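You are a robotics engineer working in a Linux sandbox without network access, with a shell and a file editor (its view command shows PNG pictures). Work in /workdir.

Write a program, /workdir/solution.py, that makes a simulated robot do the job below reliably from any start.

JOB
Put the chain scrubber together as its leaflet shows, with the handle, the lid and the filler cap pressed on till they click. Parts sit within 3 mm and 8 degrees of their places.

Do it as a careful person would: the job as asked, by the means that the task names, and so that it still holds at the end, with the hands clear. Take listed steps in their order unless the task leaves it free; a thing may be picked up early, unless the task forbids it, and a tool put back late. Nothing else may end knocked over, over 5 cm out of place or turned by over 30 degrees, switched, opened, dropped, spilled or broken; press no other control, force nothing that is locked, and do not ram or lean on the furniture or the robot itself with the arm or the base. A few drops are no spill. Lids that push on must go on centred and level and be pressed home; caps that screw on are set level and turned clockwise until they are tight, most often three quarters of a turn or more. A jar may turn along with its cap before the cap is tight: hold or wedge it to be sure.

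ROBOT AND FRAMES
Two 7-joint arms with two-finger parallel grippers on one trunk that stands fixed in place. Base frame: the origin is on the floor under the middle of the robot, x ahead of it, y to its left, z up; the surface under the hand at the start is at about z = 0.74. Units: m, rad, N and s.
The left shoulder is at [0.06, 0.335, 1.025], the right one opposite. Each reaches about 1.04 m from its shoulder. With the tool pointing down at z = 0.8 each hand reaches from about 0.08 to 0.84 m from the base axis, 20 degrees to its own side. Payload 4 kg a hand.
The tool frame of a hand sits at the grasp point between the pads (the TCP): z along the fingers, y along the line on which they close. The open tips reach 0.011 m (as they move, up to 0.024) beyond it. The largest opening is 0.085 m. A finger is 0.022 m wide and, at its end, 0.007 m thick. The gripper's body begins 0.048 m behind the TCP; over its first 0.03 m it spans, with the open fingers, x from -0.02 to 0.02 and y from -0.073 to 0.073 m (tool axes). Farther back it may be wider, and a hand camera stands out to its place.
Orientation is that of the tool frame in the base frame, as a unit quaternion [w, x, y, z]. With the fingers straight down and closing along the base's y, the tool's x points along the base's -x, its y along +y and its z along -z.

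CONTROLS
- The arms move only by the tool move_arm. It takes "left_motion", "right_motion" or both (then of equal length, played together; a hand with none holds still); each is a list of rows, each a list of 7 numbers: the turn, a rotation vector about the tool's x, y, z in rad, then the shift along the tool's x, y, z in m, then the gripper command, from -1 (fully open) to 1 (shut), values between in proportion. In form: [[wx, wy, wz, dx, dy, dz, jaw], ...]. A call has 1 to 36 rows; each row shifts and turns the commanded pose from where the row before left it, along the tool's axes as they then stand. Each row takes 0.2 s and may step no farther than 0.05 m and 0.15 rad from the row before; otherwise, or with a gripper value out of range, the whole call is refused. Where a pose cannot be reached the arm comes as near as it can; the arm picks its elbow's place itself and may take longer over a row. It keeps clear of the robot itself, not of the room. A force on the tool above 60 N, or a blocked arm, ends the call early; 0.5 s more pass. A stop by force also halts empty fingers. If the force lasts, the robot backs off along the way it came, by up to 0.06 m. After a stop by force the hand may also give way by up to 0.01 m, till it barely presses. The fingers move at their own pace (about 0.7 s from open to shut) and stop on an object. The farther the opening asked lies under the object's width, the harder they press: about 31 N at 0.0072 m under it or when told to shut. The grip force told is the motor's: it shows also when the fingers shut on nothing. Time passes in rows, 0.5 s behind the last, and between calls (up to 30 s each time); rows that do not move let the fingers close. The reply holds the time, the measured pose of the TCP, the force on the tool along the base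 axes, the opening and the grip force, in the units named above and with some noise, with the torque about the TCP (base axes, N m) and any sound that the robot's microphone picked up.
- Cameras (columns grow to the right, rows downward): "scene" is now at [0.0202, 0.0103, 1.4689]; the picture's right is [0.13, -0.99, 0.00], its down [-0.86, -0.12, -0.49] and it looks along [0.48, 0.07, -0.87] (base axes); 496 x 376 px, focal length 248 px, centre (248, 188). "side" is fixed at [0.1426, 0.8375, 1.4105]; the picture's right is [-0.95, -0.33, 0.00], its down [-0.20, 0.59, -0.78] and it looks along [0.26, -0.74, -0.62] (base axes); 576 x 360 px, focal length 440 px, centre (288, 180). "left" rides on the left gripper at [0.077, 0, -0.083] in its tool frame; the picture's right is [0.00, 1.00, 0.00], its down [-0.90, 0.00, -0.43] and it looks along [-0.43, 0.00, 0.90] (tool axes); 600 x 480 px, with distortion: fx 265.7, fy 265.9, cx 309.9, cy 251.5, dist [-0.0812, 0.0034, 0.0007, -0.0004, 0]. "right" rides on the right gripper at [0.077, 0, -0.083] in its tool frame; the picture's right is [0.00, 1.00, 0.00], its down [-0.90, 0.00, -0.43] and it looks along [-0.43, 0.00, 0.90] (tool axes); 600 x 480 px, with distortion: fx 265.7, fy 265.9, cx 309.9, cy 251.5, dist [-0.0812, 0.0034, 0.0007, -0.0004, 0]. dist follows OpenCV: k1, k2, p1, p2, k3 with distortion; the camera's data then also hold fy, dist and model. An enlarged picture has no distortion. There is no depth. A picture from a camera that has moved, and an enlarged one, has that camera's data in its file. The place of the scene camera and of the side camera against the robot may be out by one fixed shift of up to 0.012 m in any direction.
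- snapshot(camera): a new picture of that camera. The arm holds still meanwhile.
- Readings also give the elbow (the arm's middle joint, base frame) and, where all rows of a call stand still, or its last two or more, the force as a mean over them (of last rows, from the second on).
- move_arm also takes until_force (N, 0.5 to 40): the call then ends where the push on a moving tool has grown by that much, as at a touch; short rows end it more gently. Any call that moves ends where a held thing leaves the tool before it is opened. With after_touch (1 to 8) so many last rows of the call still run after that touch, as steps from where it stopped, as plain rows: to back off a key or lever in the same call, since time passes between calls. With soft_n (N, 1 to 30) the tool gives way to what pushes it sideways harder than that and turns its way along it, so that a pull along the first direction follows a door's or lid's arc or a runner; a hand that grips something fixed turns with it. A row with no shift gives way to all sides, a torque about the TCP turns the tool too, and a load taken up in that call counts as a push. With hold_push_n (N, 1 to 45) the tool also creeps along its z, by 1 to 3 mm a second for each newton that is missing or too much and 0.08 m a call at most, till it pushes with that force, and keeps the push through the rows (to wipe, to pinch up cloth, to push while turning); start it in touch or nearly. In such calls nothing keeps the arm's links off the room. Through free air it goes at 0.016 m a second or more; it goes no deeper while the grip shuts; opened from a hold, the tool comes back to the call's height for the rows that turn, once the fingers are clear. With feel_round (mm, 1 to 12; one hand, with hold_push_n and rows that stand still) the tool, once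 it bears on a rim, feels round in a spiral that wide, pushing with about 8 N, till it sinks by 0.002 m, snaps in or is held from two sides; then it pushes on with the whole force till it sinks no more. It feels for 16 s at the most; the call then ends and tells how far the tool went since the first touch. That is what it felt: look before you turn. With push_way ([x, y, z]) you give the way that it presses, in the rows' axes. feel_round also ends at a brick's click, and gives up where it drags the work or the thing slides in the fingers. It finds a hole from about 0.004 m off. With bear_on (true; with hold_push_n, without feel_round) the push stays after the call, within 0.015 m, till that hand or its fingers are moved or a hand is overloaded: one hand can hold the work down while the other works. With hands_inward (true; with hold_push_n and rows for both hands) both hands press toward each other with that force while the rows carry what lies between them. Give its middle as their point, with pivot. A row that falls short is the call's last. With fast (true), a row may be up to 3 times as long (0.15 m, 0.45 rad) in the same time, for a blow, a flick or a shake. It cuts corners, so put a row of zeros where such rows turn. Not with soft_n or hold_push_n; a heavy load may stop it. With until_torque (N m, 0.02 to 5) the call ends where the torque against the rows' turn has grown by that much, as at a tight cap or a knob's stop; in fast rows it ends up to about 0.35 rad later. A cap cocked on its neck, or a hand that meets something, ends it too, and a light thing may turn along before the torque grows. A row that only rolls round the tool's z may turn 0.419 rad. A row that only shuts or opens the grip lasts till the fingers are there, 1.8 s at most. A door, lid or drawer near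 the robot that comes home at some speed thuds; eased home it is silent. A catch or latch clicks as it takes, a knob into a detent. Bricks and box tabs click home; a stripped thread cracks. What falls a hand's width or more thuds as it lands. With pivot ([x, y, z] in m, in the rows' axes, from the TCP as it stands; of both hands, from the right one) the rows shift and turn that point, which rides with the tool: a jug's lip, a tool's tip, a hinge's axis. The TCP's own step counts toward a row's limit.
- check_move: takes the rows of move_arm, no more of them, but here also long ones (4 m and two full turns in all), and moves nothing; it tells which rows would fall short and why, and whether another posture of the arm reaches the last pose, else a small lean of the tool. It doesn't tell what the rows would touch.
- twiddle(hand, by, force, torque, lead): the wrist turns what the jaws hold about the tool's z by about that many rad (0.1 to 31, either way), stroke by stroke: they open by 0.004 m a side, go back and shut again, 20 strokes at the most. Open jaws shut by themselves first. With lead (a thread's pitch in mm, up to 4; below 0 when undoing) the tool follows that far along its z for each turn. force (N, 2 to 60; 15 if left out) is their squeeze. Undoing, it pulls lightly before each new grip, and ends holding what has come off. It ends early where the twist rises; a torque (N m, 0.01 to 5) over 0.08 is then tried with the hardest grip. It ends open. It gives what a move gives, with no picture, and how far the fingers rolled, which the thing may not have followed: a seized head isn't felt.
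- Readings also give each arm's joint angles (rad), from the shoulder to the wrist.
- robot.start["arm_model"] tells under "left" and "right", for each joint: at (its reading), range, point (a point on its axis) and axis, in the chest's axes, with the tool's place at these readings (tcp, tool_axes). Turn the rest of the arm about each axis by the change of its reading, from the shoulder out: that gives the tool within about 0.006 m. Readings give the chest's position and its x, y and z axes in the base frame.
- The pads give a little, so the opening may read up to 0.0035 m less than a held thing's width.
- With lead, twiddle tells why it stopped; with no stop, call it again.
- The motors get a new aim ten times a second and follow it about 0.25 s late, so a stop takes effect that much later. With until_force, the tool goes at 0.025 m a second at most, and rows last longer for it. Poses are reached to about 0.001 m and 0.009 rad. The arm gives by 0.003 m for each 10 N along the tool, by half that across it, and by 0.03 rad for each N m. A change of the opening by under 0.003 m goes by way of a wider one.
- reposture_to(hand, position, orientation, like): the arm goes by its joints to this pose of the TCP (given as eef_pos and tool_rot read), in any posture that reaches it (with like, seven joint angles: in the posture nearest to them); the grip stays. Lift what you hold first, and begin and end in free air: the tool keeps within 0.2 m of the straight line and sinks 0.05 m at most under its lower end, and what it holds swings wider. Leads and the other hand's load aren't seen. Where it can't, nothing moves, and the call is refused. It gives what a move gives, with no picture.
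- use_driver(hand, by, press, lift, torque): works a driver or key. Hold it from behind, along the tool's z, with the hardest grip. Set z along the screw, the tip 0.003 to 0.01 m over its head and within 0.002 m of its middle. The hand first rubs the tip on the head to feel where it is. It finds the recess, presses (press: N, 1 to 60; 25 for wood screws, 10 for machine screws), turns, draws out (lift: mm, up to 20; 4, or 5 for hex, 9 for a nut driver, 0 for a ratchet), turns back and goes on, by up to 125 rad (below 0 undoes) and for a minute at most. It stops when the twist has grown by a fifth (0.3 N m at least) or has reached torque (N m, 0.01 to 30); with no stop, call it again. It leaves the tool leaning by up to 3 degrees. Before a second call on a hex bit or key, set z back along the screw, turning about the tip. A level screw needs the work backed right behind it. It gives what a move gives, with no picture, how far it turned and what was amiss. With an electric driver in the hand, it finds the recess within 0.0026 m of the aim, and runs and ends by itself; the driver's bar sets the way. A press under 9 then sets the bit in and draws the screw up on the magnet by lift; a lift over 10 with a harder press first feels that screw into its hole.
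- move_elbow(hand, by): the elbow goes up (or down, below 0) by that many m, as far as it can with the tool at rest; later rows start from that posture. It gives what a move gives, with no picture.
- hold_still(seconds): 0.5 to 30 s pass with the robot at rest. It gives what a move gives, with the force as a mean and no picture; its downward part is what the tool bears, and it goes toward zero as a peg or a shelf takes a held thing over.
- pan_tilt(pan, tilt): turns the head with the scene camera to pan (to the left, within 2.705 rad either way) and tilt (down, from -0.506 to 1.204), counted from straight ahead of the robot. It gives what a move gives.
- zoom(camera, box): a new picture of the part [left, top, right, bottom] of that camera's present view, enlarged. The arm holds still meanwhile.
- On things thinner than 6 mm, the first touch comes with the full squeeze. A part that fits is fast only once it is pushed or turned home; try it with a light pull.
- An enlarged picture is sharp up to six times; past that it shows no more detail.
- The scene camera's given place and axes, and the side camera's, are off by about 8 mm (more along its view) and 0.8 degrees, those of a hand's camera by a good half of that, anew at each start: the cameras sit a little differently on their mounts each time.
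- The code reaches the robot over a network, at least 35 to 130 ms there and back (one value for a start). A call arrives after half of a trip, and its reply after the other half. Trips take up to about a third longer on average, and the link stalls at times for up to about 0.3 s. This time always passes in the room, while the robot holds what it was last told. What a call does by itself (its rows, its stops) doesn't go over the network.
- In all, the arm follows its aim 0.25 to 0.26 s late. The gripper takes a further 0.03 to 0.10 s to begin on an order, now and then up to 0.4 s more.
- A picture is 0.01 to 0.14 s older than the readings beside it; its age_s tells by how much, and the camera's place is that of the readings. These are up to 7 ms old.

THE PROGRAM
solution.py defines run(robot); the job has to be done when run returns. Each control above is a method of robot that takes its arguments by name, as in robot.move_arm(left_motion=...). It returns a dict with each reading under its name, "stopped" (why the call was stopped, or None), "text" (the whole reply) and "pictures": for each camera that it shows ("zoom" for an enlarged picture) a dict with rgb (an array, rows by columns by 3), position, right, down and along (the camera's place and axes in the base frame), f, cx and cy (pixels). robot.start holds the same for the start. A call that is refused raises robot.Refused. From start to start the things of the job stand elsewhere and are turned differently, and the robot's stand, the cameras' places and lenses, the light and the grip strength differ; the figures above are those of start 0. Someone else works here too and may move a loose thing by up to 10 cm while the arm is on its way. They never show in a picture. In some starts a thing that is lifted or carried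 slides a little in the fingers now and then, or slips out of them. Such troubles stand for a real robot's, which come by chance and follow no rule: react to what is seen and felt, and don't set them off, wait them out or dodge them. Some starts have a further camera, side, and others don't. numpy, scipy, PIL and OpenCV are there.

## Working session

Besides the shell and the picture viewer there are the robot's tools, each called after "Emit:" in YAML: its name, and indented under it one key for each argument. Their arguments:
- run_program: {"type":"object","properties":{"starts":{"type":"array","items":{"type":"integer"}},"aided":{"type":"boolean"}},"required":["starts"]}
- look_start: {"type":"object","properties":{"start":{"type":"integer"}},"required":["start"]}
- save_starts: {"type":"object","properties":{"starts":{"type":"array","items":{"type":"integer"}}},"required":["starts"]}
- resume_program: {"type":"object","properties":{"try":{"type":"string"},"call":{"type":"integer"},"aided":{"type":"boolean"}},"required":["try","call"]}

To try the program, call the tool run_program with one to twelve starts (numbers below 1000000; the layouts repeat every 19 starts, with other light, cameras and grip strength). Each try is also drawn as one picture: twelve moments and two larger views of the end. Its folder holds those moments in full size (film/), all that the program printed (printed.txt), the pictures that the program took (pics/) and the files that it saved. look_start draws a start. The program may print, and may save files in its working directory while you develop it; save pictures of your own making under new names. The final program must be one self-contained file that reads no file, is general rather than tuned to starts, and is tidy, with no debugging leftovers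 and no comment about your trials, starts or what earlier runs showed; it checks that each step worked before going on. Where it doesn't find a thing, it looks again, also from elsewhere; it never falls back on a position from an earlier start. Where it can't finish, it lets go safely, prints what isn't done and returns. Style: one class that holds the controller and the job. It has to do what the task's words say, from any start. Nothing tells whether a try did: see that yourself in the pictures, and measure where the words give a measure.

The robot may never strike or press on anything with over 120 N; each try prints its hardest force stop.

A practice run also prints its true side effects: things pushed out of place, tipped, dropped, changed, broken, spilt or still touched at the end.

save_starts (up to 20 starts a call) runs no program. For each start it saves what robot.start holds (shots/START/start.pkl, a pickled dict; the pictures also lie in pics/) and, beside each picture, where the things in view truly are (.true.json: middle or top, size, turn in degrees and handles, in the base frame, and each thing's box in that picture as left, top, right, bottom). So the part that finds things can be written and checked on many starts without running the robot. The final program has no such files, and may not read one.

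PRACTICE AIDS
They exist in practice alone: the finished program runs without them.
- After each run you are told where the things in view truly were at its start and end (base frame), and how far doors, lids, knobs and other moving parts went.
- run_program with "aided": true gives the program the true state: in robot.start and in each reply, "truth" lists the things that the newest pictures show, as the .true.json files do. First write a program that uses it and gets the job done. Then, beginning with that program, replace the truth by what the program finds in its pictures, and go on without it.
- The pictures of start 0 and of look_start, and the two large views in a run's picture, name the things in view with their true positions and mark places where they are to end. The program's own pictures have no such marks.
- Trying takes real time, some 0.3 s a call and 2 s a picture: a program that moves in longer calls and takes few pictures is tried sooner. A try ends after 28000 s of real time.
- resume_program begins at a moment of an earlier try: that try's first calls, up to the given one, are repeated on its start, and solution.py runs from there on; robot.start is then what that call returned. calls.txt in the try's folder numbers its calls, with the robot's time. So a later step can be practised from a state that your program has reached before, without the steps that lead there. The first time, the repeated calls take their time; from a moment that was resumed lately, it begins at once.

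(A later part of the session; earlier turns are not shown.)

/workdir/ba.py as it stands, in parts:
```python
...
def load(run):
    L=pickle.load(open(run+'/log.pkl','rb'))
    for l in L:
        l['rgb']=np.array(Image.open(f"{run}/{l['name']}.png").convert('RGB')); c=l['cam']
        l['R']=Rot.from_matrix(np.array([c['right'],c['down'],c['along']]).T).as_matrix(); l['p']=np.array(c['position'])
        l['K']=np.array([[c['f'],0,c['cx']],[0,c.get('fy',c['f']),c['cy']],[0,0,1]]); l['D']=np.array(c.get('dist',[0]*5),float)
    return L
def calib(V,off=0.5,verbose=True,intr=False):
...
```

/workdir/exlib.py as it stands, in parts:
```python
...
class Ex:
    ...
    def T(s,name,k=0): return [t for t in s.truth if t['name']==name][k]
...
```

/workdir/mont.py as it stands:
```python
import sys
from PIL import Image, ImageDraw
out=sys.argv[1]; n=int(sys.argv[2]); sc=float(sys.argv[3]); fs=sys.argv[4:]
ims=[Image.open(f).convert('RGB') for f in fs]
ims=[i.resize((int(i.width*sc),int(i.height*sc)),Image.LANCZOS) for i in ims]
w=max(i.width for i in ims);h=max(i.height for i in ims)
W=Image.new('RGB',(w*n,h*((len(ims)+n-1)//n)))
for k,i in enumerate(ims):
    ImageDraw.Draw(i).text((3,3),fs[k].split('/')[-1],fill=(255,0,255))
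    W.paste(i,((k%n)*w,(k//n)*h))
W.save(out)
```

```bash
cd /workdir; R=runs/006_start11; python3 mont.py v/a.png 4 1 $R/g-1.png $R/g0.png $R/g0.6.png $R/gs.png; cat > t1.py <<'E'
from ba import *
L=load('runs/006_start11')
V=[l for l in L if l['name'].endswith('full')]
rel=np.array([np.r_[v['pose'][1].T@(v['p']-v['pose'][0]),Rot.from_matrix(v['pose'][1].T@v['R']).as_rotvec()] for v in V]); print(np.median(rel,0).round(4),rel.std(0).round(5)); print(rel.round(4))
x,X=calib(V); calib(V,0);calib(V,intr=True); calib(V[::2]); calib(V[1::2])
pickle.dump(x,open('cal11r.pkl','wb'))
E
python3 t1.py
```

```text
[ 7.6700e-02  3.0000e-04 -8.3100e-02 -3.4850e-01 -3.4890e-01  1.5436e+00] [0.00049 0.00058 0.0002  0.00129 0.00144 0.00092]
[[ 7.6400e-02 -8.0000e-04 -8.3200e-02 -3.4970e-01 -3.4620e-01  1.5427e+00]
 [ 7.6700e-02 -8.0000e-04 -8.3000e-02 -3.4960e-01 -3.4840e-01  1.5445e+00]
 [ 7.6300e-02 -5.0000e-04 -8.3100e-02 -3.4740e-01 -3.4730e-01  1.5446e+00]
 [ 7.6200e-02  3.0000e-04 -8.2600e-02 -3.4740e-01 -3.4810e-01  1.5425e+00]
 [ 7.6500e-02  3.0000e-04 -8.3400e-02 -3.4640e-01 -3.4870e-01  1.5438e+00]
 [ 7.6600e-02  7.0000e-04 -8.2800e-02 -3.4830e-01 -3.4970e-01  1.5446e+00]
 [ 7.6900e-02  9.0000e-04 -8.3300e-02 -3.4720e-01 -3.5100e-01  1.5436e+00]
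 [ 7.7200e-02  7.0000e-04 -8.3100e-02 -3.4850e-01 -3.5130e-01  1.5448e+00]
 [ 7.7400e-02  3.0000e-04 -8.3000e-02 -3.4900e-01 -3.5000e-01  1.5431e+00]
 [ 7.7600e-02 -3.0000e-04 -8.3100e-02 -3.5010e-01 -3.4890e-01  1.5420e+00]
 [ 7.7600e-02 -3.0000e-04 -8.3000e-02 -3.5060e-01 -3.4940e-01  1.5433e+00]]
2012 med 0.247 x mrad,mm [ -7.86  -9.42   8.1    4.99   4.86 -16.43] sd [0.24 0.3  0.42 0.1  0.69 2.66]
2006 med 0.262 x mrad,mm [ -8.83  -8.78   8.12   5.23   5.03 -16.47] sd [0.25 0.3  0.42 0.11 0.71 2.73]
2012 med 0.225 x mrad,mm [ -5.94  -9.69   8.03   4.63   4.84 -16.18   1.49   1.95   2.28   2.56] sd [0.48 0.3  0.41 0.12 0.69 2.69 0.88 0.94 0.3  0.8 ]
503 med 0.261 x mrad,mm [-7.05 -6.07 -0.04  3.86 -5.22 22.76] sd [0.48 0.97 2.32 0.24 2.16 8.23]
283 med 0.227 x mrad,mm [ -8.28  -2.94   2.05   3.96   6.55 -24.03] sd [0.5  1.8  1.71 0.38 2.06 8.14]
```

View /workdir/v/a.png

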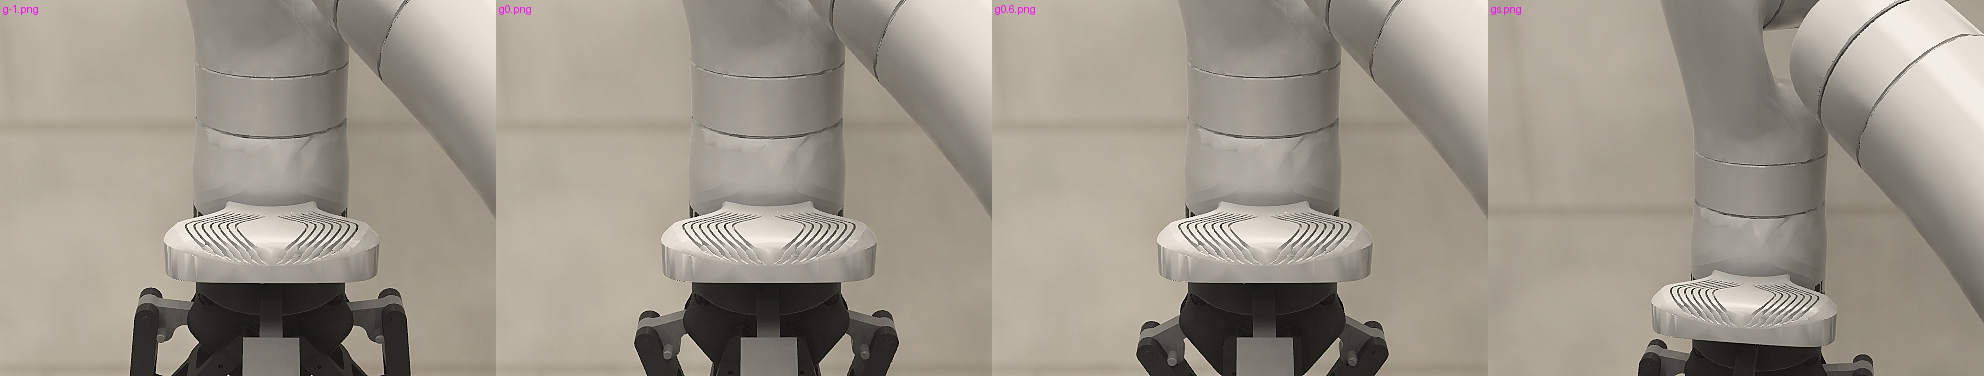

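```bash
cd /workdir; cat > t1.py <<'E'
from ba import *
import copy
L=load('runs/006_start11')
V=[l for l in L if l['name'].endswith('full')]
L4=load('runs/004_start11')
V4=[l for l in L4 if l['name'].endswith('full') and l['hand']=='right']
Vl=[l for l in L4 if l['name'].endswith('full') and l['hand']=='left'][:-2]
a=np.arctan2(0.4309,0.9024); C=np.array([[0,1,0],[-np.cos(a),0,-np.sin(a)],[-np.sin(a),0,np.cos(a)]]).T
def viatcp(V):
    V=[dict(v) for v in V]
    for v in V: v['p']=v['pose'][0]+v['pose'][1]@[0.077,0,-0.083]; v['R']=v['pose'][1]@C
    return V
for W in (V,V4,Vl,V+V4):
    print('cam'); calib(W); print('tcp'); x,X=calib(viatcp(W))
calib(viatcp(W),intr=True);calib(viatcp(W),0)
pickle.dump(x,open('cal11r.pkl','wb'))
E
python3 t1.py
```

```text
cam
2012 med 0.247 x mrad,mm [ -7.86  -9.42   8.1    4.99   4.86 -16.43] sd [0.24 0.3  0.42 0.1  0.69 2.66]
tcp
2011 med 0.26 x mrad,mm [-6.31 -9.06  6.99  4.65  1.83 -3.38] sd [0.23 0.31 0.41 0.1  0.66 2.54]
cam
1057 med 0.366 x mrad,mm [-8.52 -5.49  2.63  3.96 -0.89  2.8 ] sd [0.53 0.51 0.41 0.17 0.19 0.14]
tcp
1054 med 0.385 x mrad,mm [-5.29 -8.79  1.68  4.19  0.15  2.98] sd [0.49 0.53 0.4  0.17 0.19 0.15]
cam
473 med 0.248 x mrad,mm [-2.71 -0.82  1.95  1.16 -1.62 -6.6 ] sd [0.75 0.6  0.51 0.22 0.21 0.28]
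tcp
473 med 0.271 x mrad,mm [ -0.06 -10.25   5.36   3.21  -0.9   -6.91] sd [0.78 0.6  0.51 0.21 0.22 0.28]
cam
4348 med 0.346 x mrad,mm [-7.17 -6.51  3.19  4.25  0.2   2.01] sd [0.18 0.19 0.15 0.05 0.06 0.07]
tcp
4343 med 0.325 x mrad,mm [-6.37 -7.66  3.51  4.46  0.33  2.38] sd [0.17 0.19 0.14 0.05 0.05 0.06]
4343 med 0.314 x mrad,mm [-4.92 -7.85  3.71  4.29  0.07  2.   -0.85 -1.04  1.11  3.69] sd [0.36 0.19 0.15 0.06 0.08 0.14 0.62 0.69 0.25 0.44]
4337 med 0.335 x mrad,mm [-7.27 -6.95  3.4   4.67  0.49  2.46] sd [0.17 0.19 0.15 0.05 0.06 0.07]
```

```bash
cd /workdir; cat > rect.py <<'E'
from ba import *
def corrected(v,x):
    v=dict(v); v['p']=v['p']+v['R']@x[3:6]; v['R']=v['R']@Rot.from_rotvec(x[:3]).as_matrix(); return v
def proj(v,X):
    d=(X-v['p'])@v['R']; n=d[...,:2]/d[...,2:]; r2=(n**2).sum(-1,keepdims=True); n=n*(1+v['D'][0]*r2+v['D'][1]*r2**2)
    return n*[v['K'][0,0],v['K'][1,1]]+v['K'][:2,2]-0.5
def rect(v,o,ex,ey,xr,yr,s=10,grid=5):
    xs=np.arange(xr[0],xr[1],1/s); ys=np.arange(yr[1],yr[0],-1/s)
    X=o+xs[None,:,None]*ex*1e-3+ys[:,None,None]*ey*1e-3
    uv=proj(v,X).astype(np.float32); im=cv2.remap(v['rgb'],uv[...,0],uv[...,1],cv2.INTER_CUBIC)
    im=(255*(im/255.)**0.65).astype(np.uint8)
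    for x in range(int(np.ceil(xr[0]/grid))*grid,xr[1],grid):
        for y in range(int(np.ceil(yr[0]/grid))*grid,yr[1],grid):
            cv2.circle(im,(int(round((x-xr[0])*s)),int(round((yr[1]-y)*s))),1,(255,255,0),-1)
        if x%10==0: cv2.putText(im,str(x),(int((x-xr[0])*s)-10,12),0,0.4,(255,0,0))
    for y in range(int(np.ceil(yr[0]/10))*10,yr[1],10): cv2.putText(im,str(y),(0,int((yr[1]-y)*s)+4),0,0.4,(255,0,0))
    return im
E
cat > t2.py <<'E'
from rect import *
from scipy.ndimage import map_coordinates, gaussian_filter
L={l['name']:l for l in load('runs/006_start11')}
x=np.array([-7.2,-6.5,3.2,4.25,0.2,2.0])*1e-3
yaw=np.radians(-164); Rb=Rot.from_euler('z',yaw).as_matrix(); o=np.array([0.425,0.096,0.74])
ex,ey,ez=Rb.T
a=rect(corrected(L['b4'],x),o+0.052*ez,ex,ey,(-85,85),(-42,42),10)
Image.fromarray(a).save('v/a.png')
E
python3 t2.py; R=runs/006_start11; python3 mont.py v/b.png 3 1 $R/b9_[012].png $R/b1_[012].png
```

```text
(no output)
```

View /workdir/v/a.png

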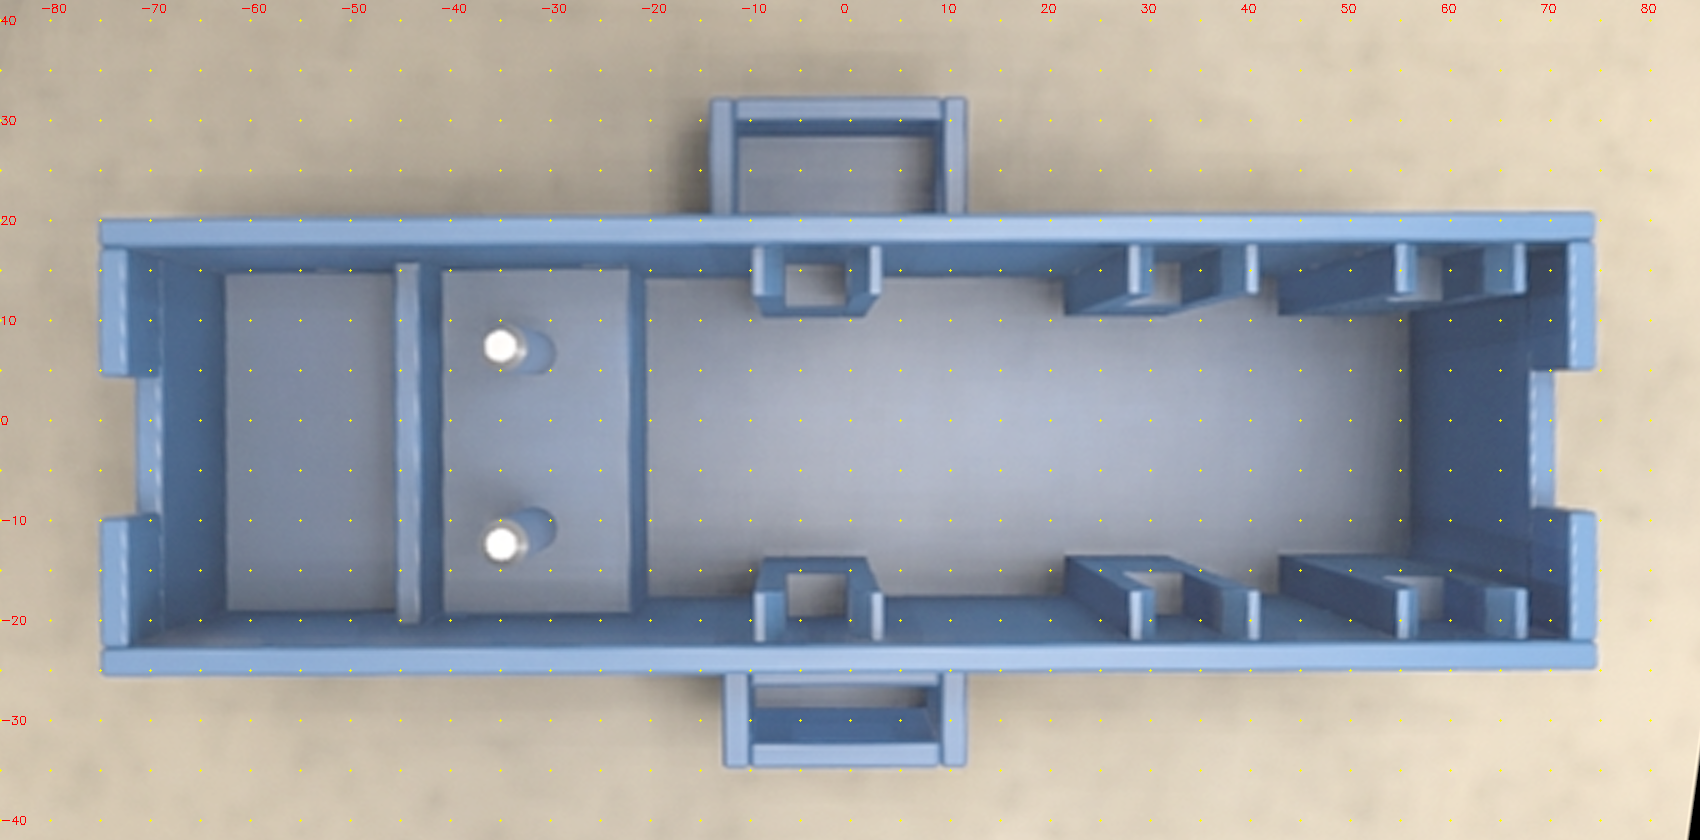

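View /workdir/v/b.png

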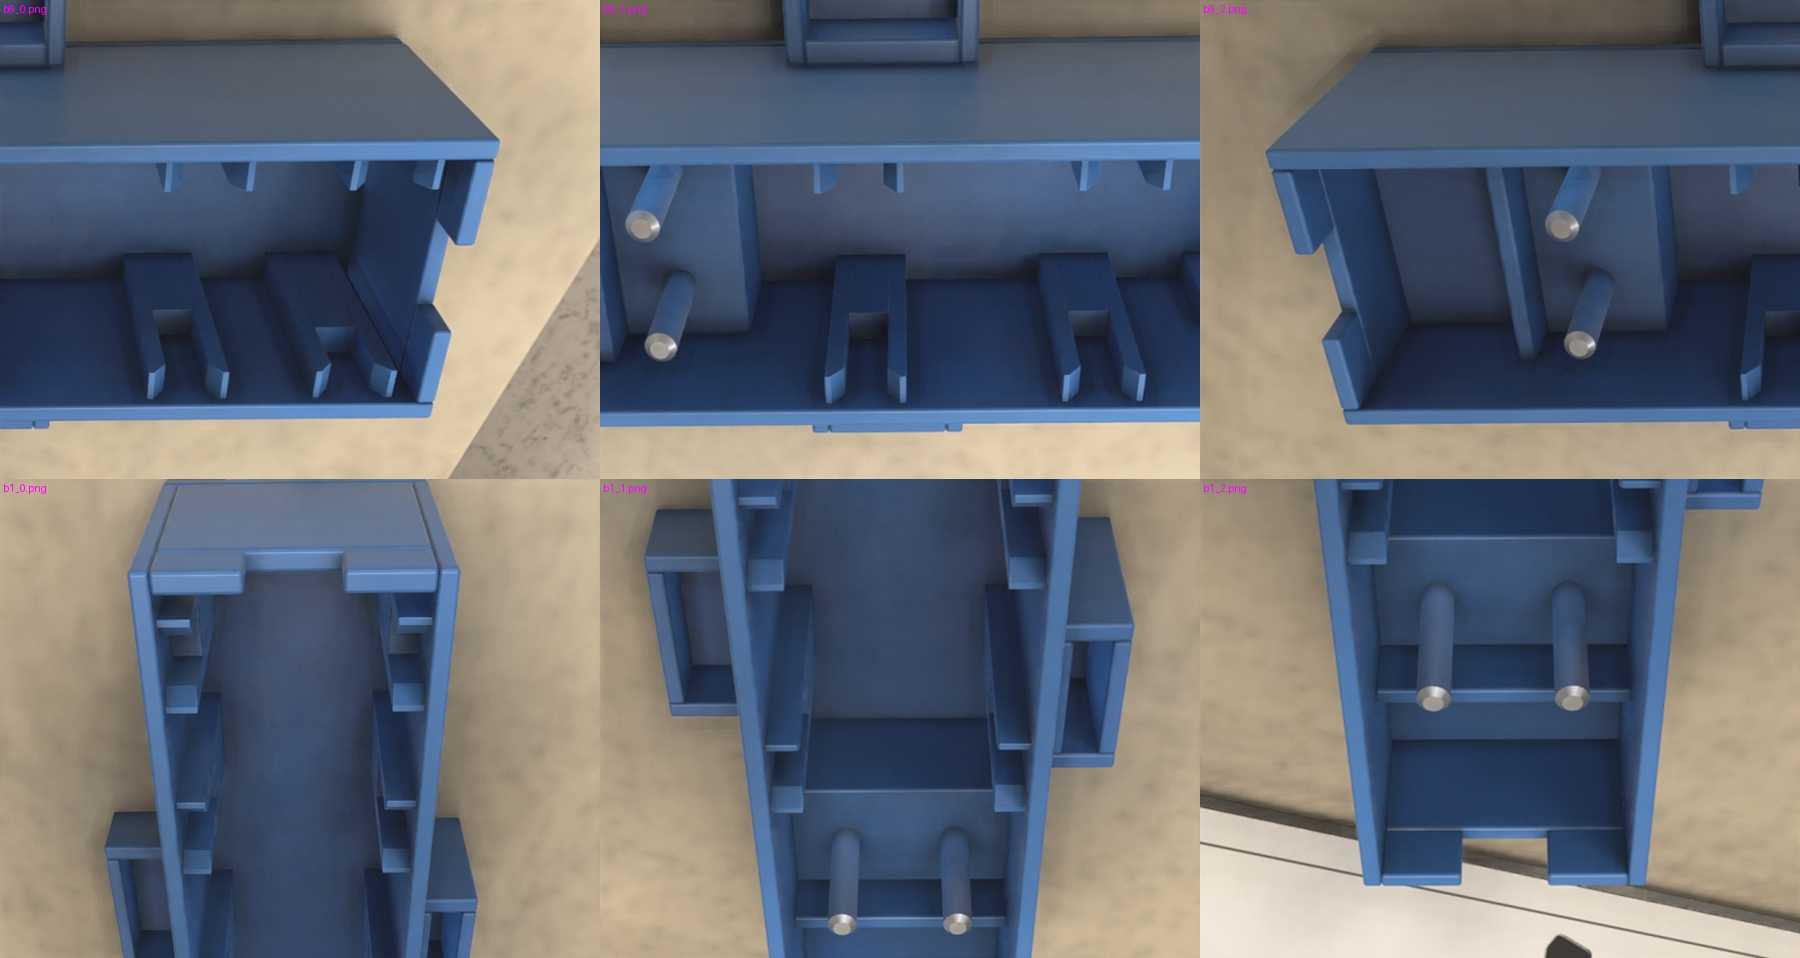

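```bash
cd /workdir; cat >> t2.py <<'E'
o=o-0.0022*ey-0.0001*ex
for n in ('b4','b3','b9','b1'):
    v=corrected(L[n],x); print(n,((v['p']-o)@Rb*1e3).round(1))
def side(n,y):
    parts=[rect(corrected(L[f'{n}_{k}'],x),o+y*1e-3*ey,ex,ez,r,(-3,56),10) for k,r in ((2,(-80,-25)),(1,(-25,25)),(0,(25,80)))]
    return np.hstack(parts)
a=side('b3',15.5)
b=np.hstack([rect(corrected(L['b3_2'],x),o+0.010*ey,ex,ez,(-80,-20),(-3,56),10), rect(corrected(L['b3'],x),o-0.0362*ey,ex,ez,(-25,25),(-3,56),10), rect(corrected(L['b9'],x),o+0.0405*ey,ex,ez,(-25,25),(-3,56),10)])
Image.fromarray(np.vstack([a,b])).save('v/a.png')
def tri(*obs):
    A=np.zeros((3,3));b=np.zeros(3);rays=[]
    for n,u,w in obs:
        v=corrected(L[n.rstrip('r')],x)
        d=(o+0.052*ez+(u+0.1)*1e-3*ex+(w+2.2)*1e-3*ey-v['p']) if n.endswith('r') else v['R']@np.linalg.solve(v['K'],[u+.5,w+.5,1])
        d/=np.linalg.norm(d); P=np.eye(3)-np.outer(d,d); A+=P;b+=P@v['p'];rays.append((P,v['p']))
    X=np.linalg.solve(A,b); return ((X-o)@Rb*1e3).round(1),[round(np.linalg.norm(P@(X-p))*1e3,1) for P,p in rays]
print('pin',tri(('b9_1',42,227),('b1_2',372,223),('b4r',-35,7.5)),tri(('b9_1',60,349),('b1_2',233,223),('b4r',-34.9,-12.4)))
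print('divider top far -x',tri(('b4r',-45.4,-20.1),('b1_2',178,221),('b9_2',320,359)))
print('platform',tri(('b4r',-22.1,-19.2),('b9_1',150,331)))
print('pad floor',tri(('b4r',-62.4,-18.9),('b9_2',209,323),('b1_2',191,261)))
print('notch',tri(('b4r',-71.4,-9.3),('b1_2',262,358)))
print('magpocket +x outer',tri(('b4r',11.7,32.3),('b1_1',534,146)),tri(('b4r',11.7,32.3),('b1_1',44,77)))
print('magpocket -x outer',tri(('b4r',-14,32.3),('b1_1',514,287)),tri(('b4r',-14,32.3),('b1_1',70,236)))
print('socket +x outer',tri(('b4r',11.6,-34.6),('b1_1',534,146)),'-x',tri(('b4r',-12.7,-34.6),('b1_1',514,287)))
E
python3 t2.py
```

```text
b4 [ -5.1   3.4 233.3]
b3 [  -4.8 -121.9  192.7]
b9 [  3.8  81.6 217.2]
b1 [114.9  -0.5 200.8]
pin (array([-36.9,   2.2,  44.5]), [np.float64(5.1), np.float64(12.6), np.float64(7.8)]) (array([-31. ,  -1.3,  59.6]), [np.float64(3.2), np.float64(11.6), np.float64(8.6)])
divider top far -x (array([-37.8,  -1.4,  60.1]), [np.float64(16.3), np.float64(21.1), np.float64(5.4)])
platform (array([-24.2, -20. ,  25.3]), [np.float64(0.3), np.float64(0.3)])
pad floor (array([-57.3,  -1.4,  49.2]), [np.float64(16.4), np.float64(5.2), np.float64(21.0)])
notch (array([-72.9,  -0.4,  44.5]), [np.float64(7.2), np.float64(7.2)])
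magpocket +x outer (array([24.2,  1.2, 79.8]), [np.float64(32.0), np.float64(32.0)]) (array([15.2, 40.8, 15.6]), [np.float64(0.1), np.float64(0.1)])
magpocket -x outer (array([ 2.8,  0.7, 79.6]), [np.float64(32.4), np.float64(32.4)]) (array([-15.7,  41. ,  14.8]), [np.float64(0.2), np.float64(0.2)])
socket +x outer (array([ 13.4, -35.9,  33.6]), [np.float64(0.1), np.float64(0.1)]) -x (array([-13.4, -36.2,  33. ]), [np.float64(0.0), np.float64(0.0)])
```

View /workdir/v/a.png

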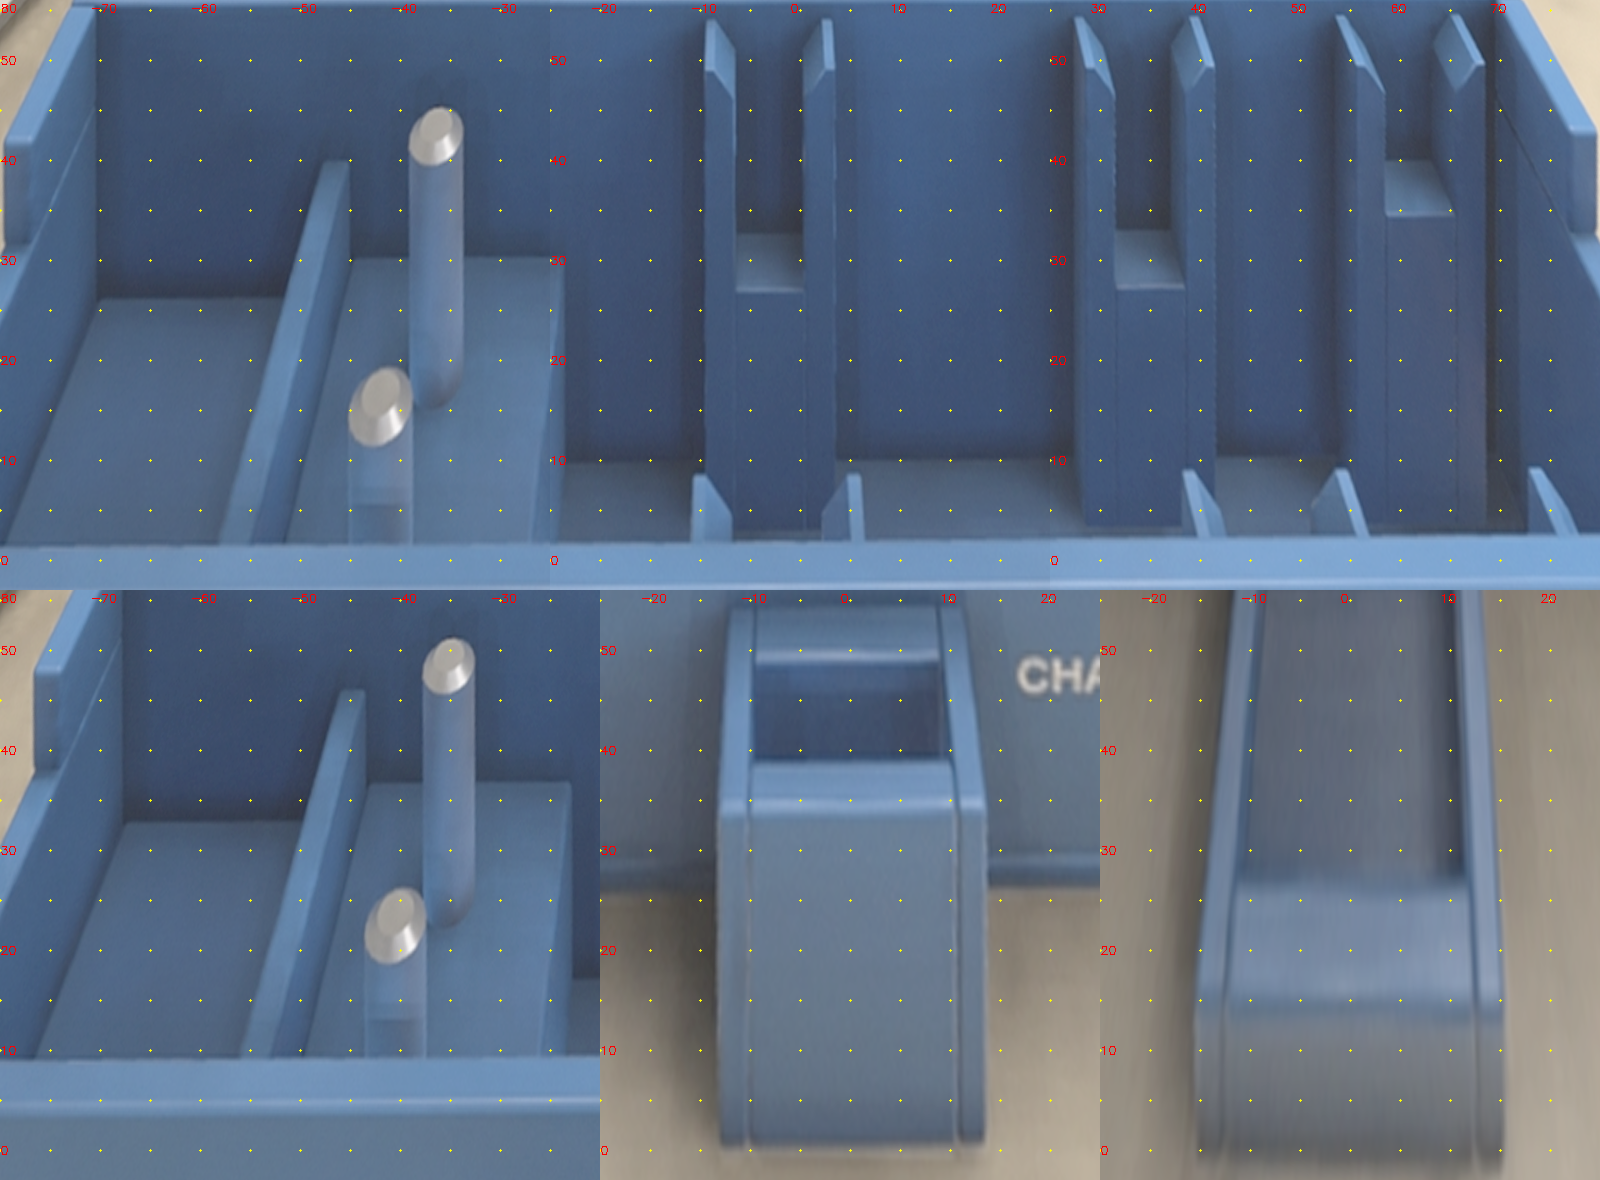

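```bash
cd /workdir; cat >> t2.py <<'E'
print('----')
print('pin',tri(('b9_1',42,227),('b1_2',233,223),('b4r',-35,7.5)),tri(('b9_1',60,349),('b1_2',372,223),('b4r',-34.9,-12.4)))
print('divider top far -x',tri(('b4r',-45.4,-20.1),('b1_2',428,221),('b9_2',320,359)))
print('pad floor',tri(('b4r',-62.4,-18.9),('b9_2',209,323),('b1_2',420,261)))
print('notch',tri(('b4r',-71.4,-9.3),('b1_2',347,358)))
ims=[rect(corrected(L['b4_1'],x),o+0.015*ez,ex,ey,(-20,20),(15,45),10),rect(corrected(L['b9'],x),o+0.015*ez,ex,ey,(-20,20),(15,45),10),
rect(corrected(L['b4_1'],x),o+0.034*ez,ex,ey,(-20,20),(-45,-15),10),rect(corrected(L['b3'],x),o+0.0345*ez,ex,ey,(-20,20),(-45,-15),10)]
row1=np.hstack(ims)
L4={l['name']:l for l in load('runs/004_start11')}
xl=np.array([-2.71,-0.82,1.95,1.16,-1.62,-6.6])*1e-3
def fr(p,yaw): return (np.array([*p,0.74]),*Rot.from_euler('z',yaw,degrees=True).as_matrix().T)
o,ex,ey,ez=fr([0.354,-0.125],-161); v=corrected(L4['handle1'],x); print('handle cam',(v['p']-o)@np.array([ex,ey,ez]).T)
a=rect(v,o+0.009*ex,ey,ez,(-55,55),(-3,45))
o,ex,ey,ez=fr([0.522,-0.266],0); b=rect(corrected(L4['cap1'],x),o-0.009*ex,ey,ez,(-25,25),(-3,45))
print('cap cam',corrected(L4['cap1'],x)['p']-o)
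row2=np.hstack([a,b])
o,ex,ey,ez=fr([0.462,-0.137],-64); a=rect(corrected(L4['lide2'],x),o-0.0265*ey,ex,ez,(45,85),(-5,45))
o,ex,ey,ez=fr([0.422,0.276],-114); b=rect(corrected(L4['wheel0'],xl),o+0.025*ez,ex,ey,(-20,20),(-25,25))
o,ex,ey,ez=fr([0.398,0.223],-114); c=rect(corrected(L4['roller0'],xl),o+0.025*ez,ex,ey,(-20,20),(-25,25))
o,ex,ey,ez=fr([0.366,-0.024],0); d=rect(corrected(L4['brush1'],x),o+0.02*ez,ex,ey,(-20,20),(-12,13))
o,ex,ey,ez=fr([0.462,-0.137],-64); e=rect(corrected(L4['lidc3'],x),o+0.023*ez,ex,ey,(-20,20),(-12,13))
Image.fromarray(np.vstack([row1,row2,np.hstack([a,b,c,np.vstack([d,e])])])).save('v/a.png')
E
python3 t2.py | sed -n '/----/,$p'
```

```text
----
pin (array([-35.1,   9.9,  49.4]), [np.float64(0.2), np.float64(0.1), np.float64(0.2)]) (array([-35. , -10.2,  49.6]), [np.float64(0.2), np.float64(0.2), np.float64(0.3)])
divider top far -x (array([-48.7, -19.9,  35.6]), [np.float64(0.2), np.float64(0.3), np.float64(0.3)])
pad floor (array([-71.8, -20.3,  21.8]), [np.float64(0.2), np.float64(0.1), np.float64(0.2)])
notch (array([-75.3,  -7.6,  41. ]), [np.float64(0.2), np.float64(0.2)])
handle cam [ 0.12209976 -0.00162583  0.16518695]
cap cam [-0.141785    0.00415348  0.1083142 ]
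```

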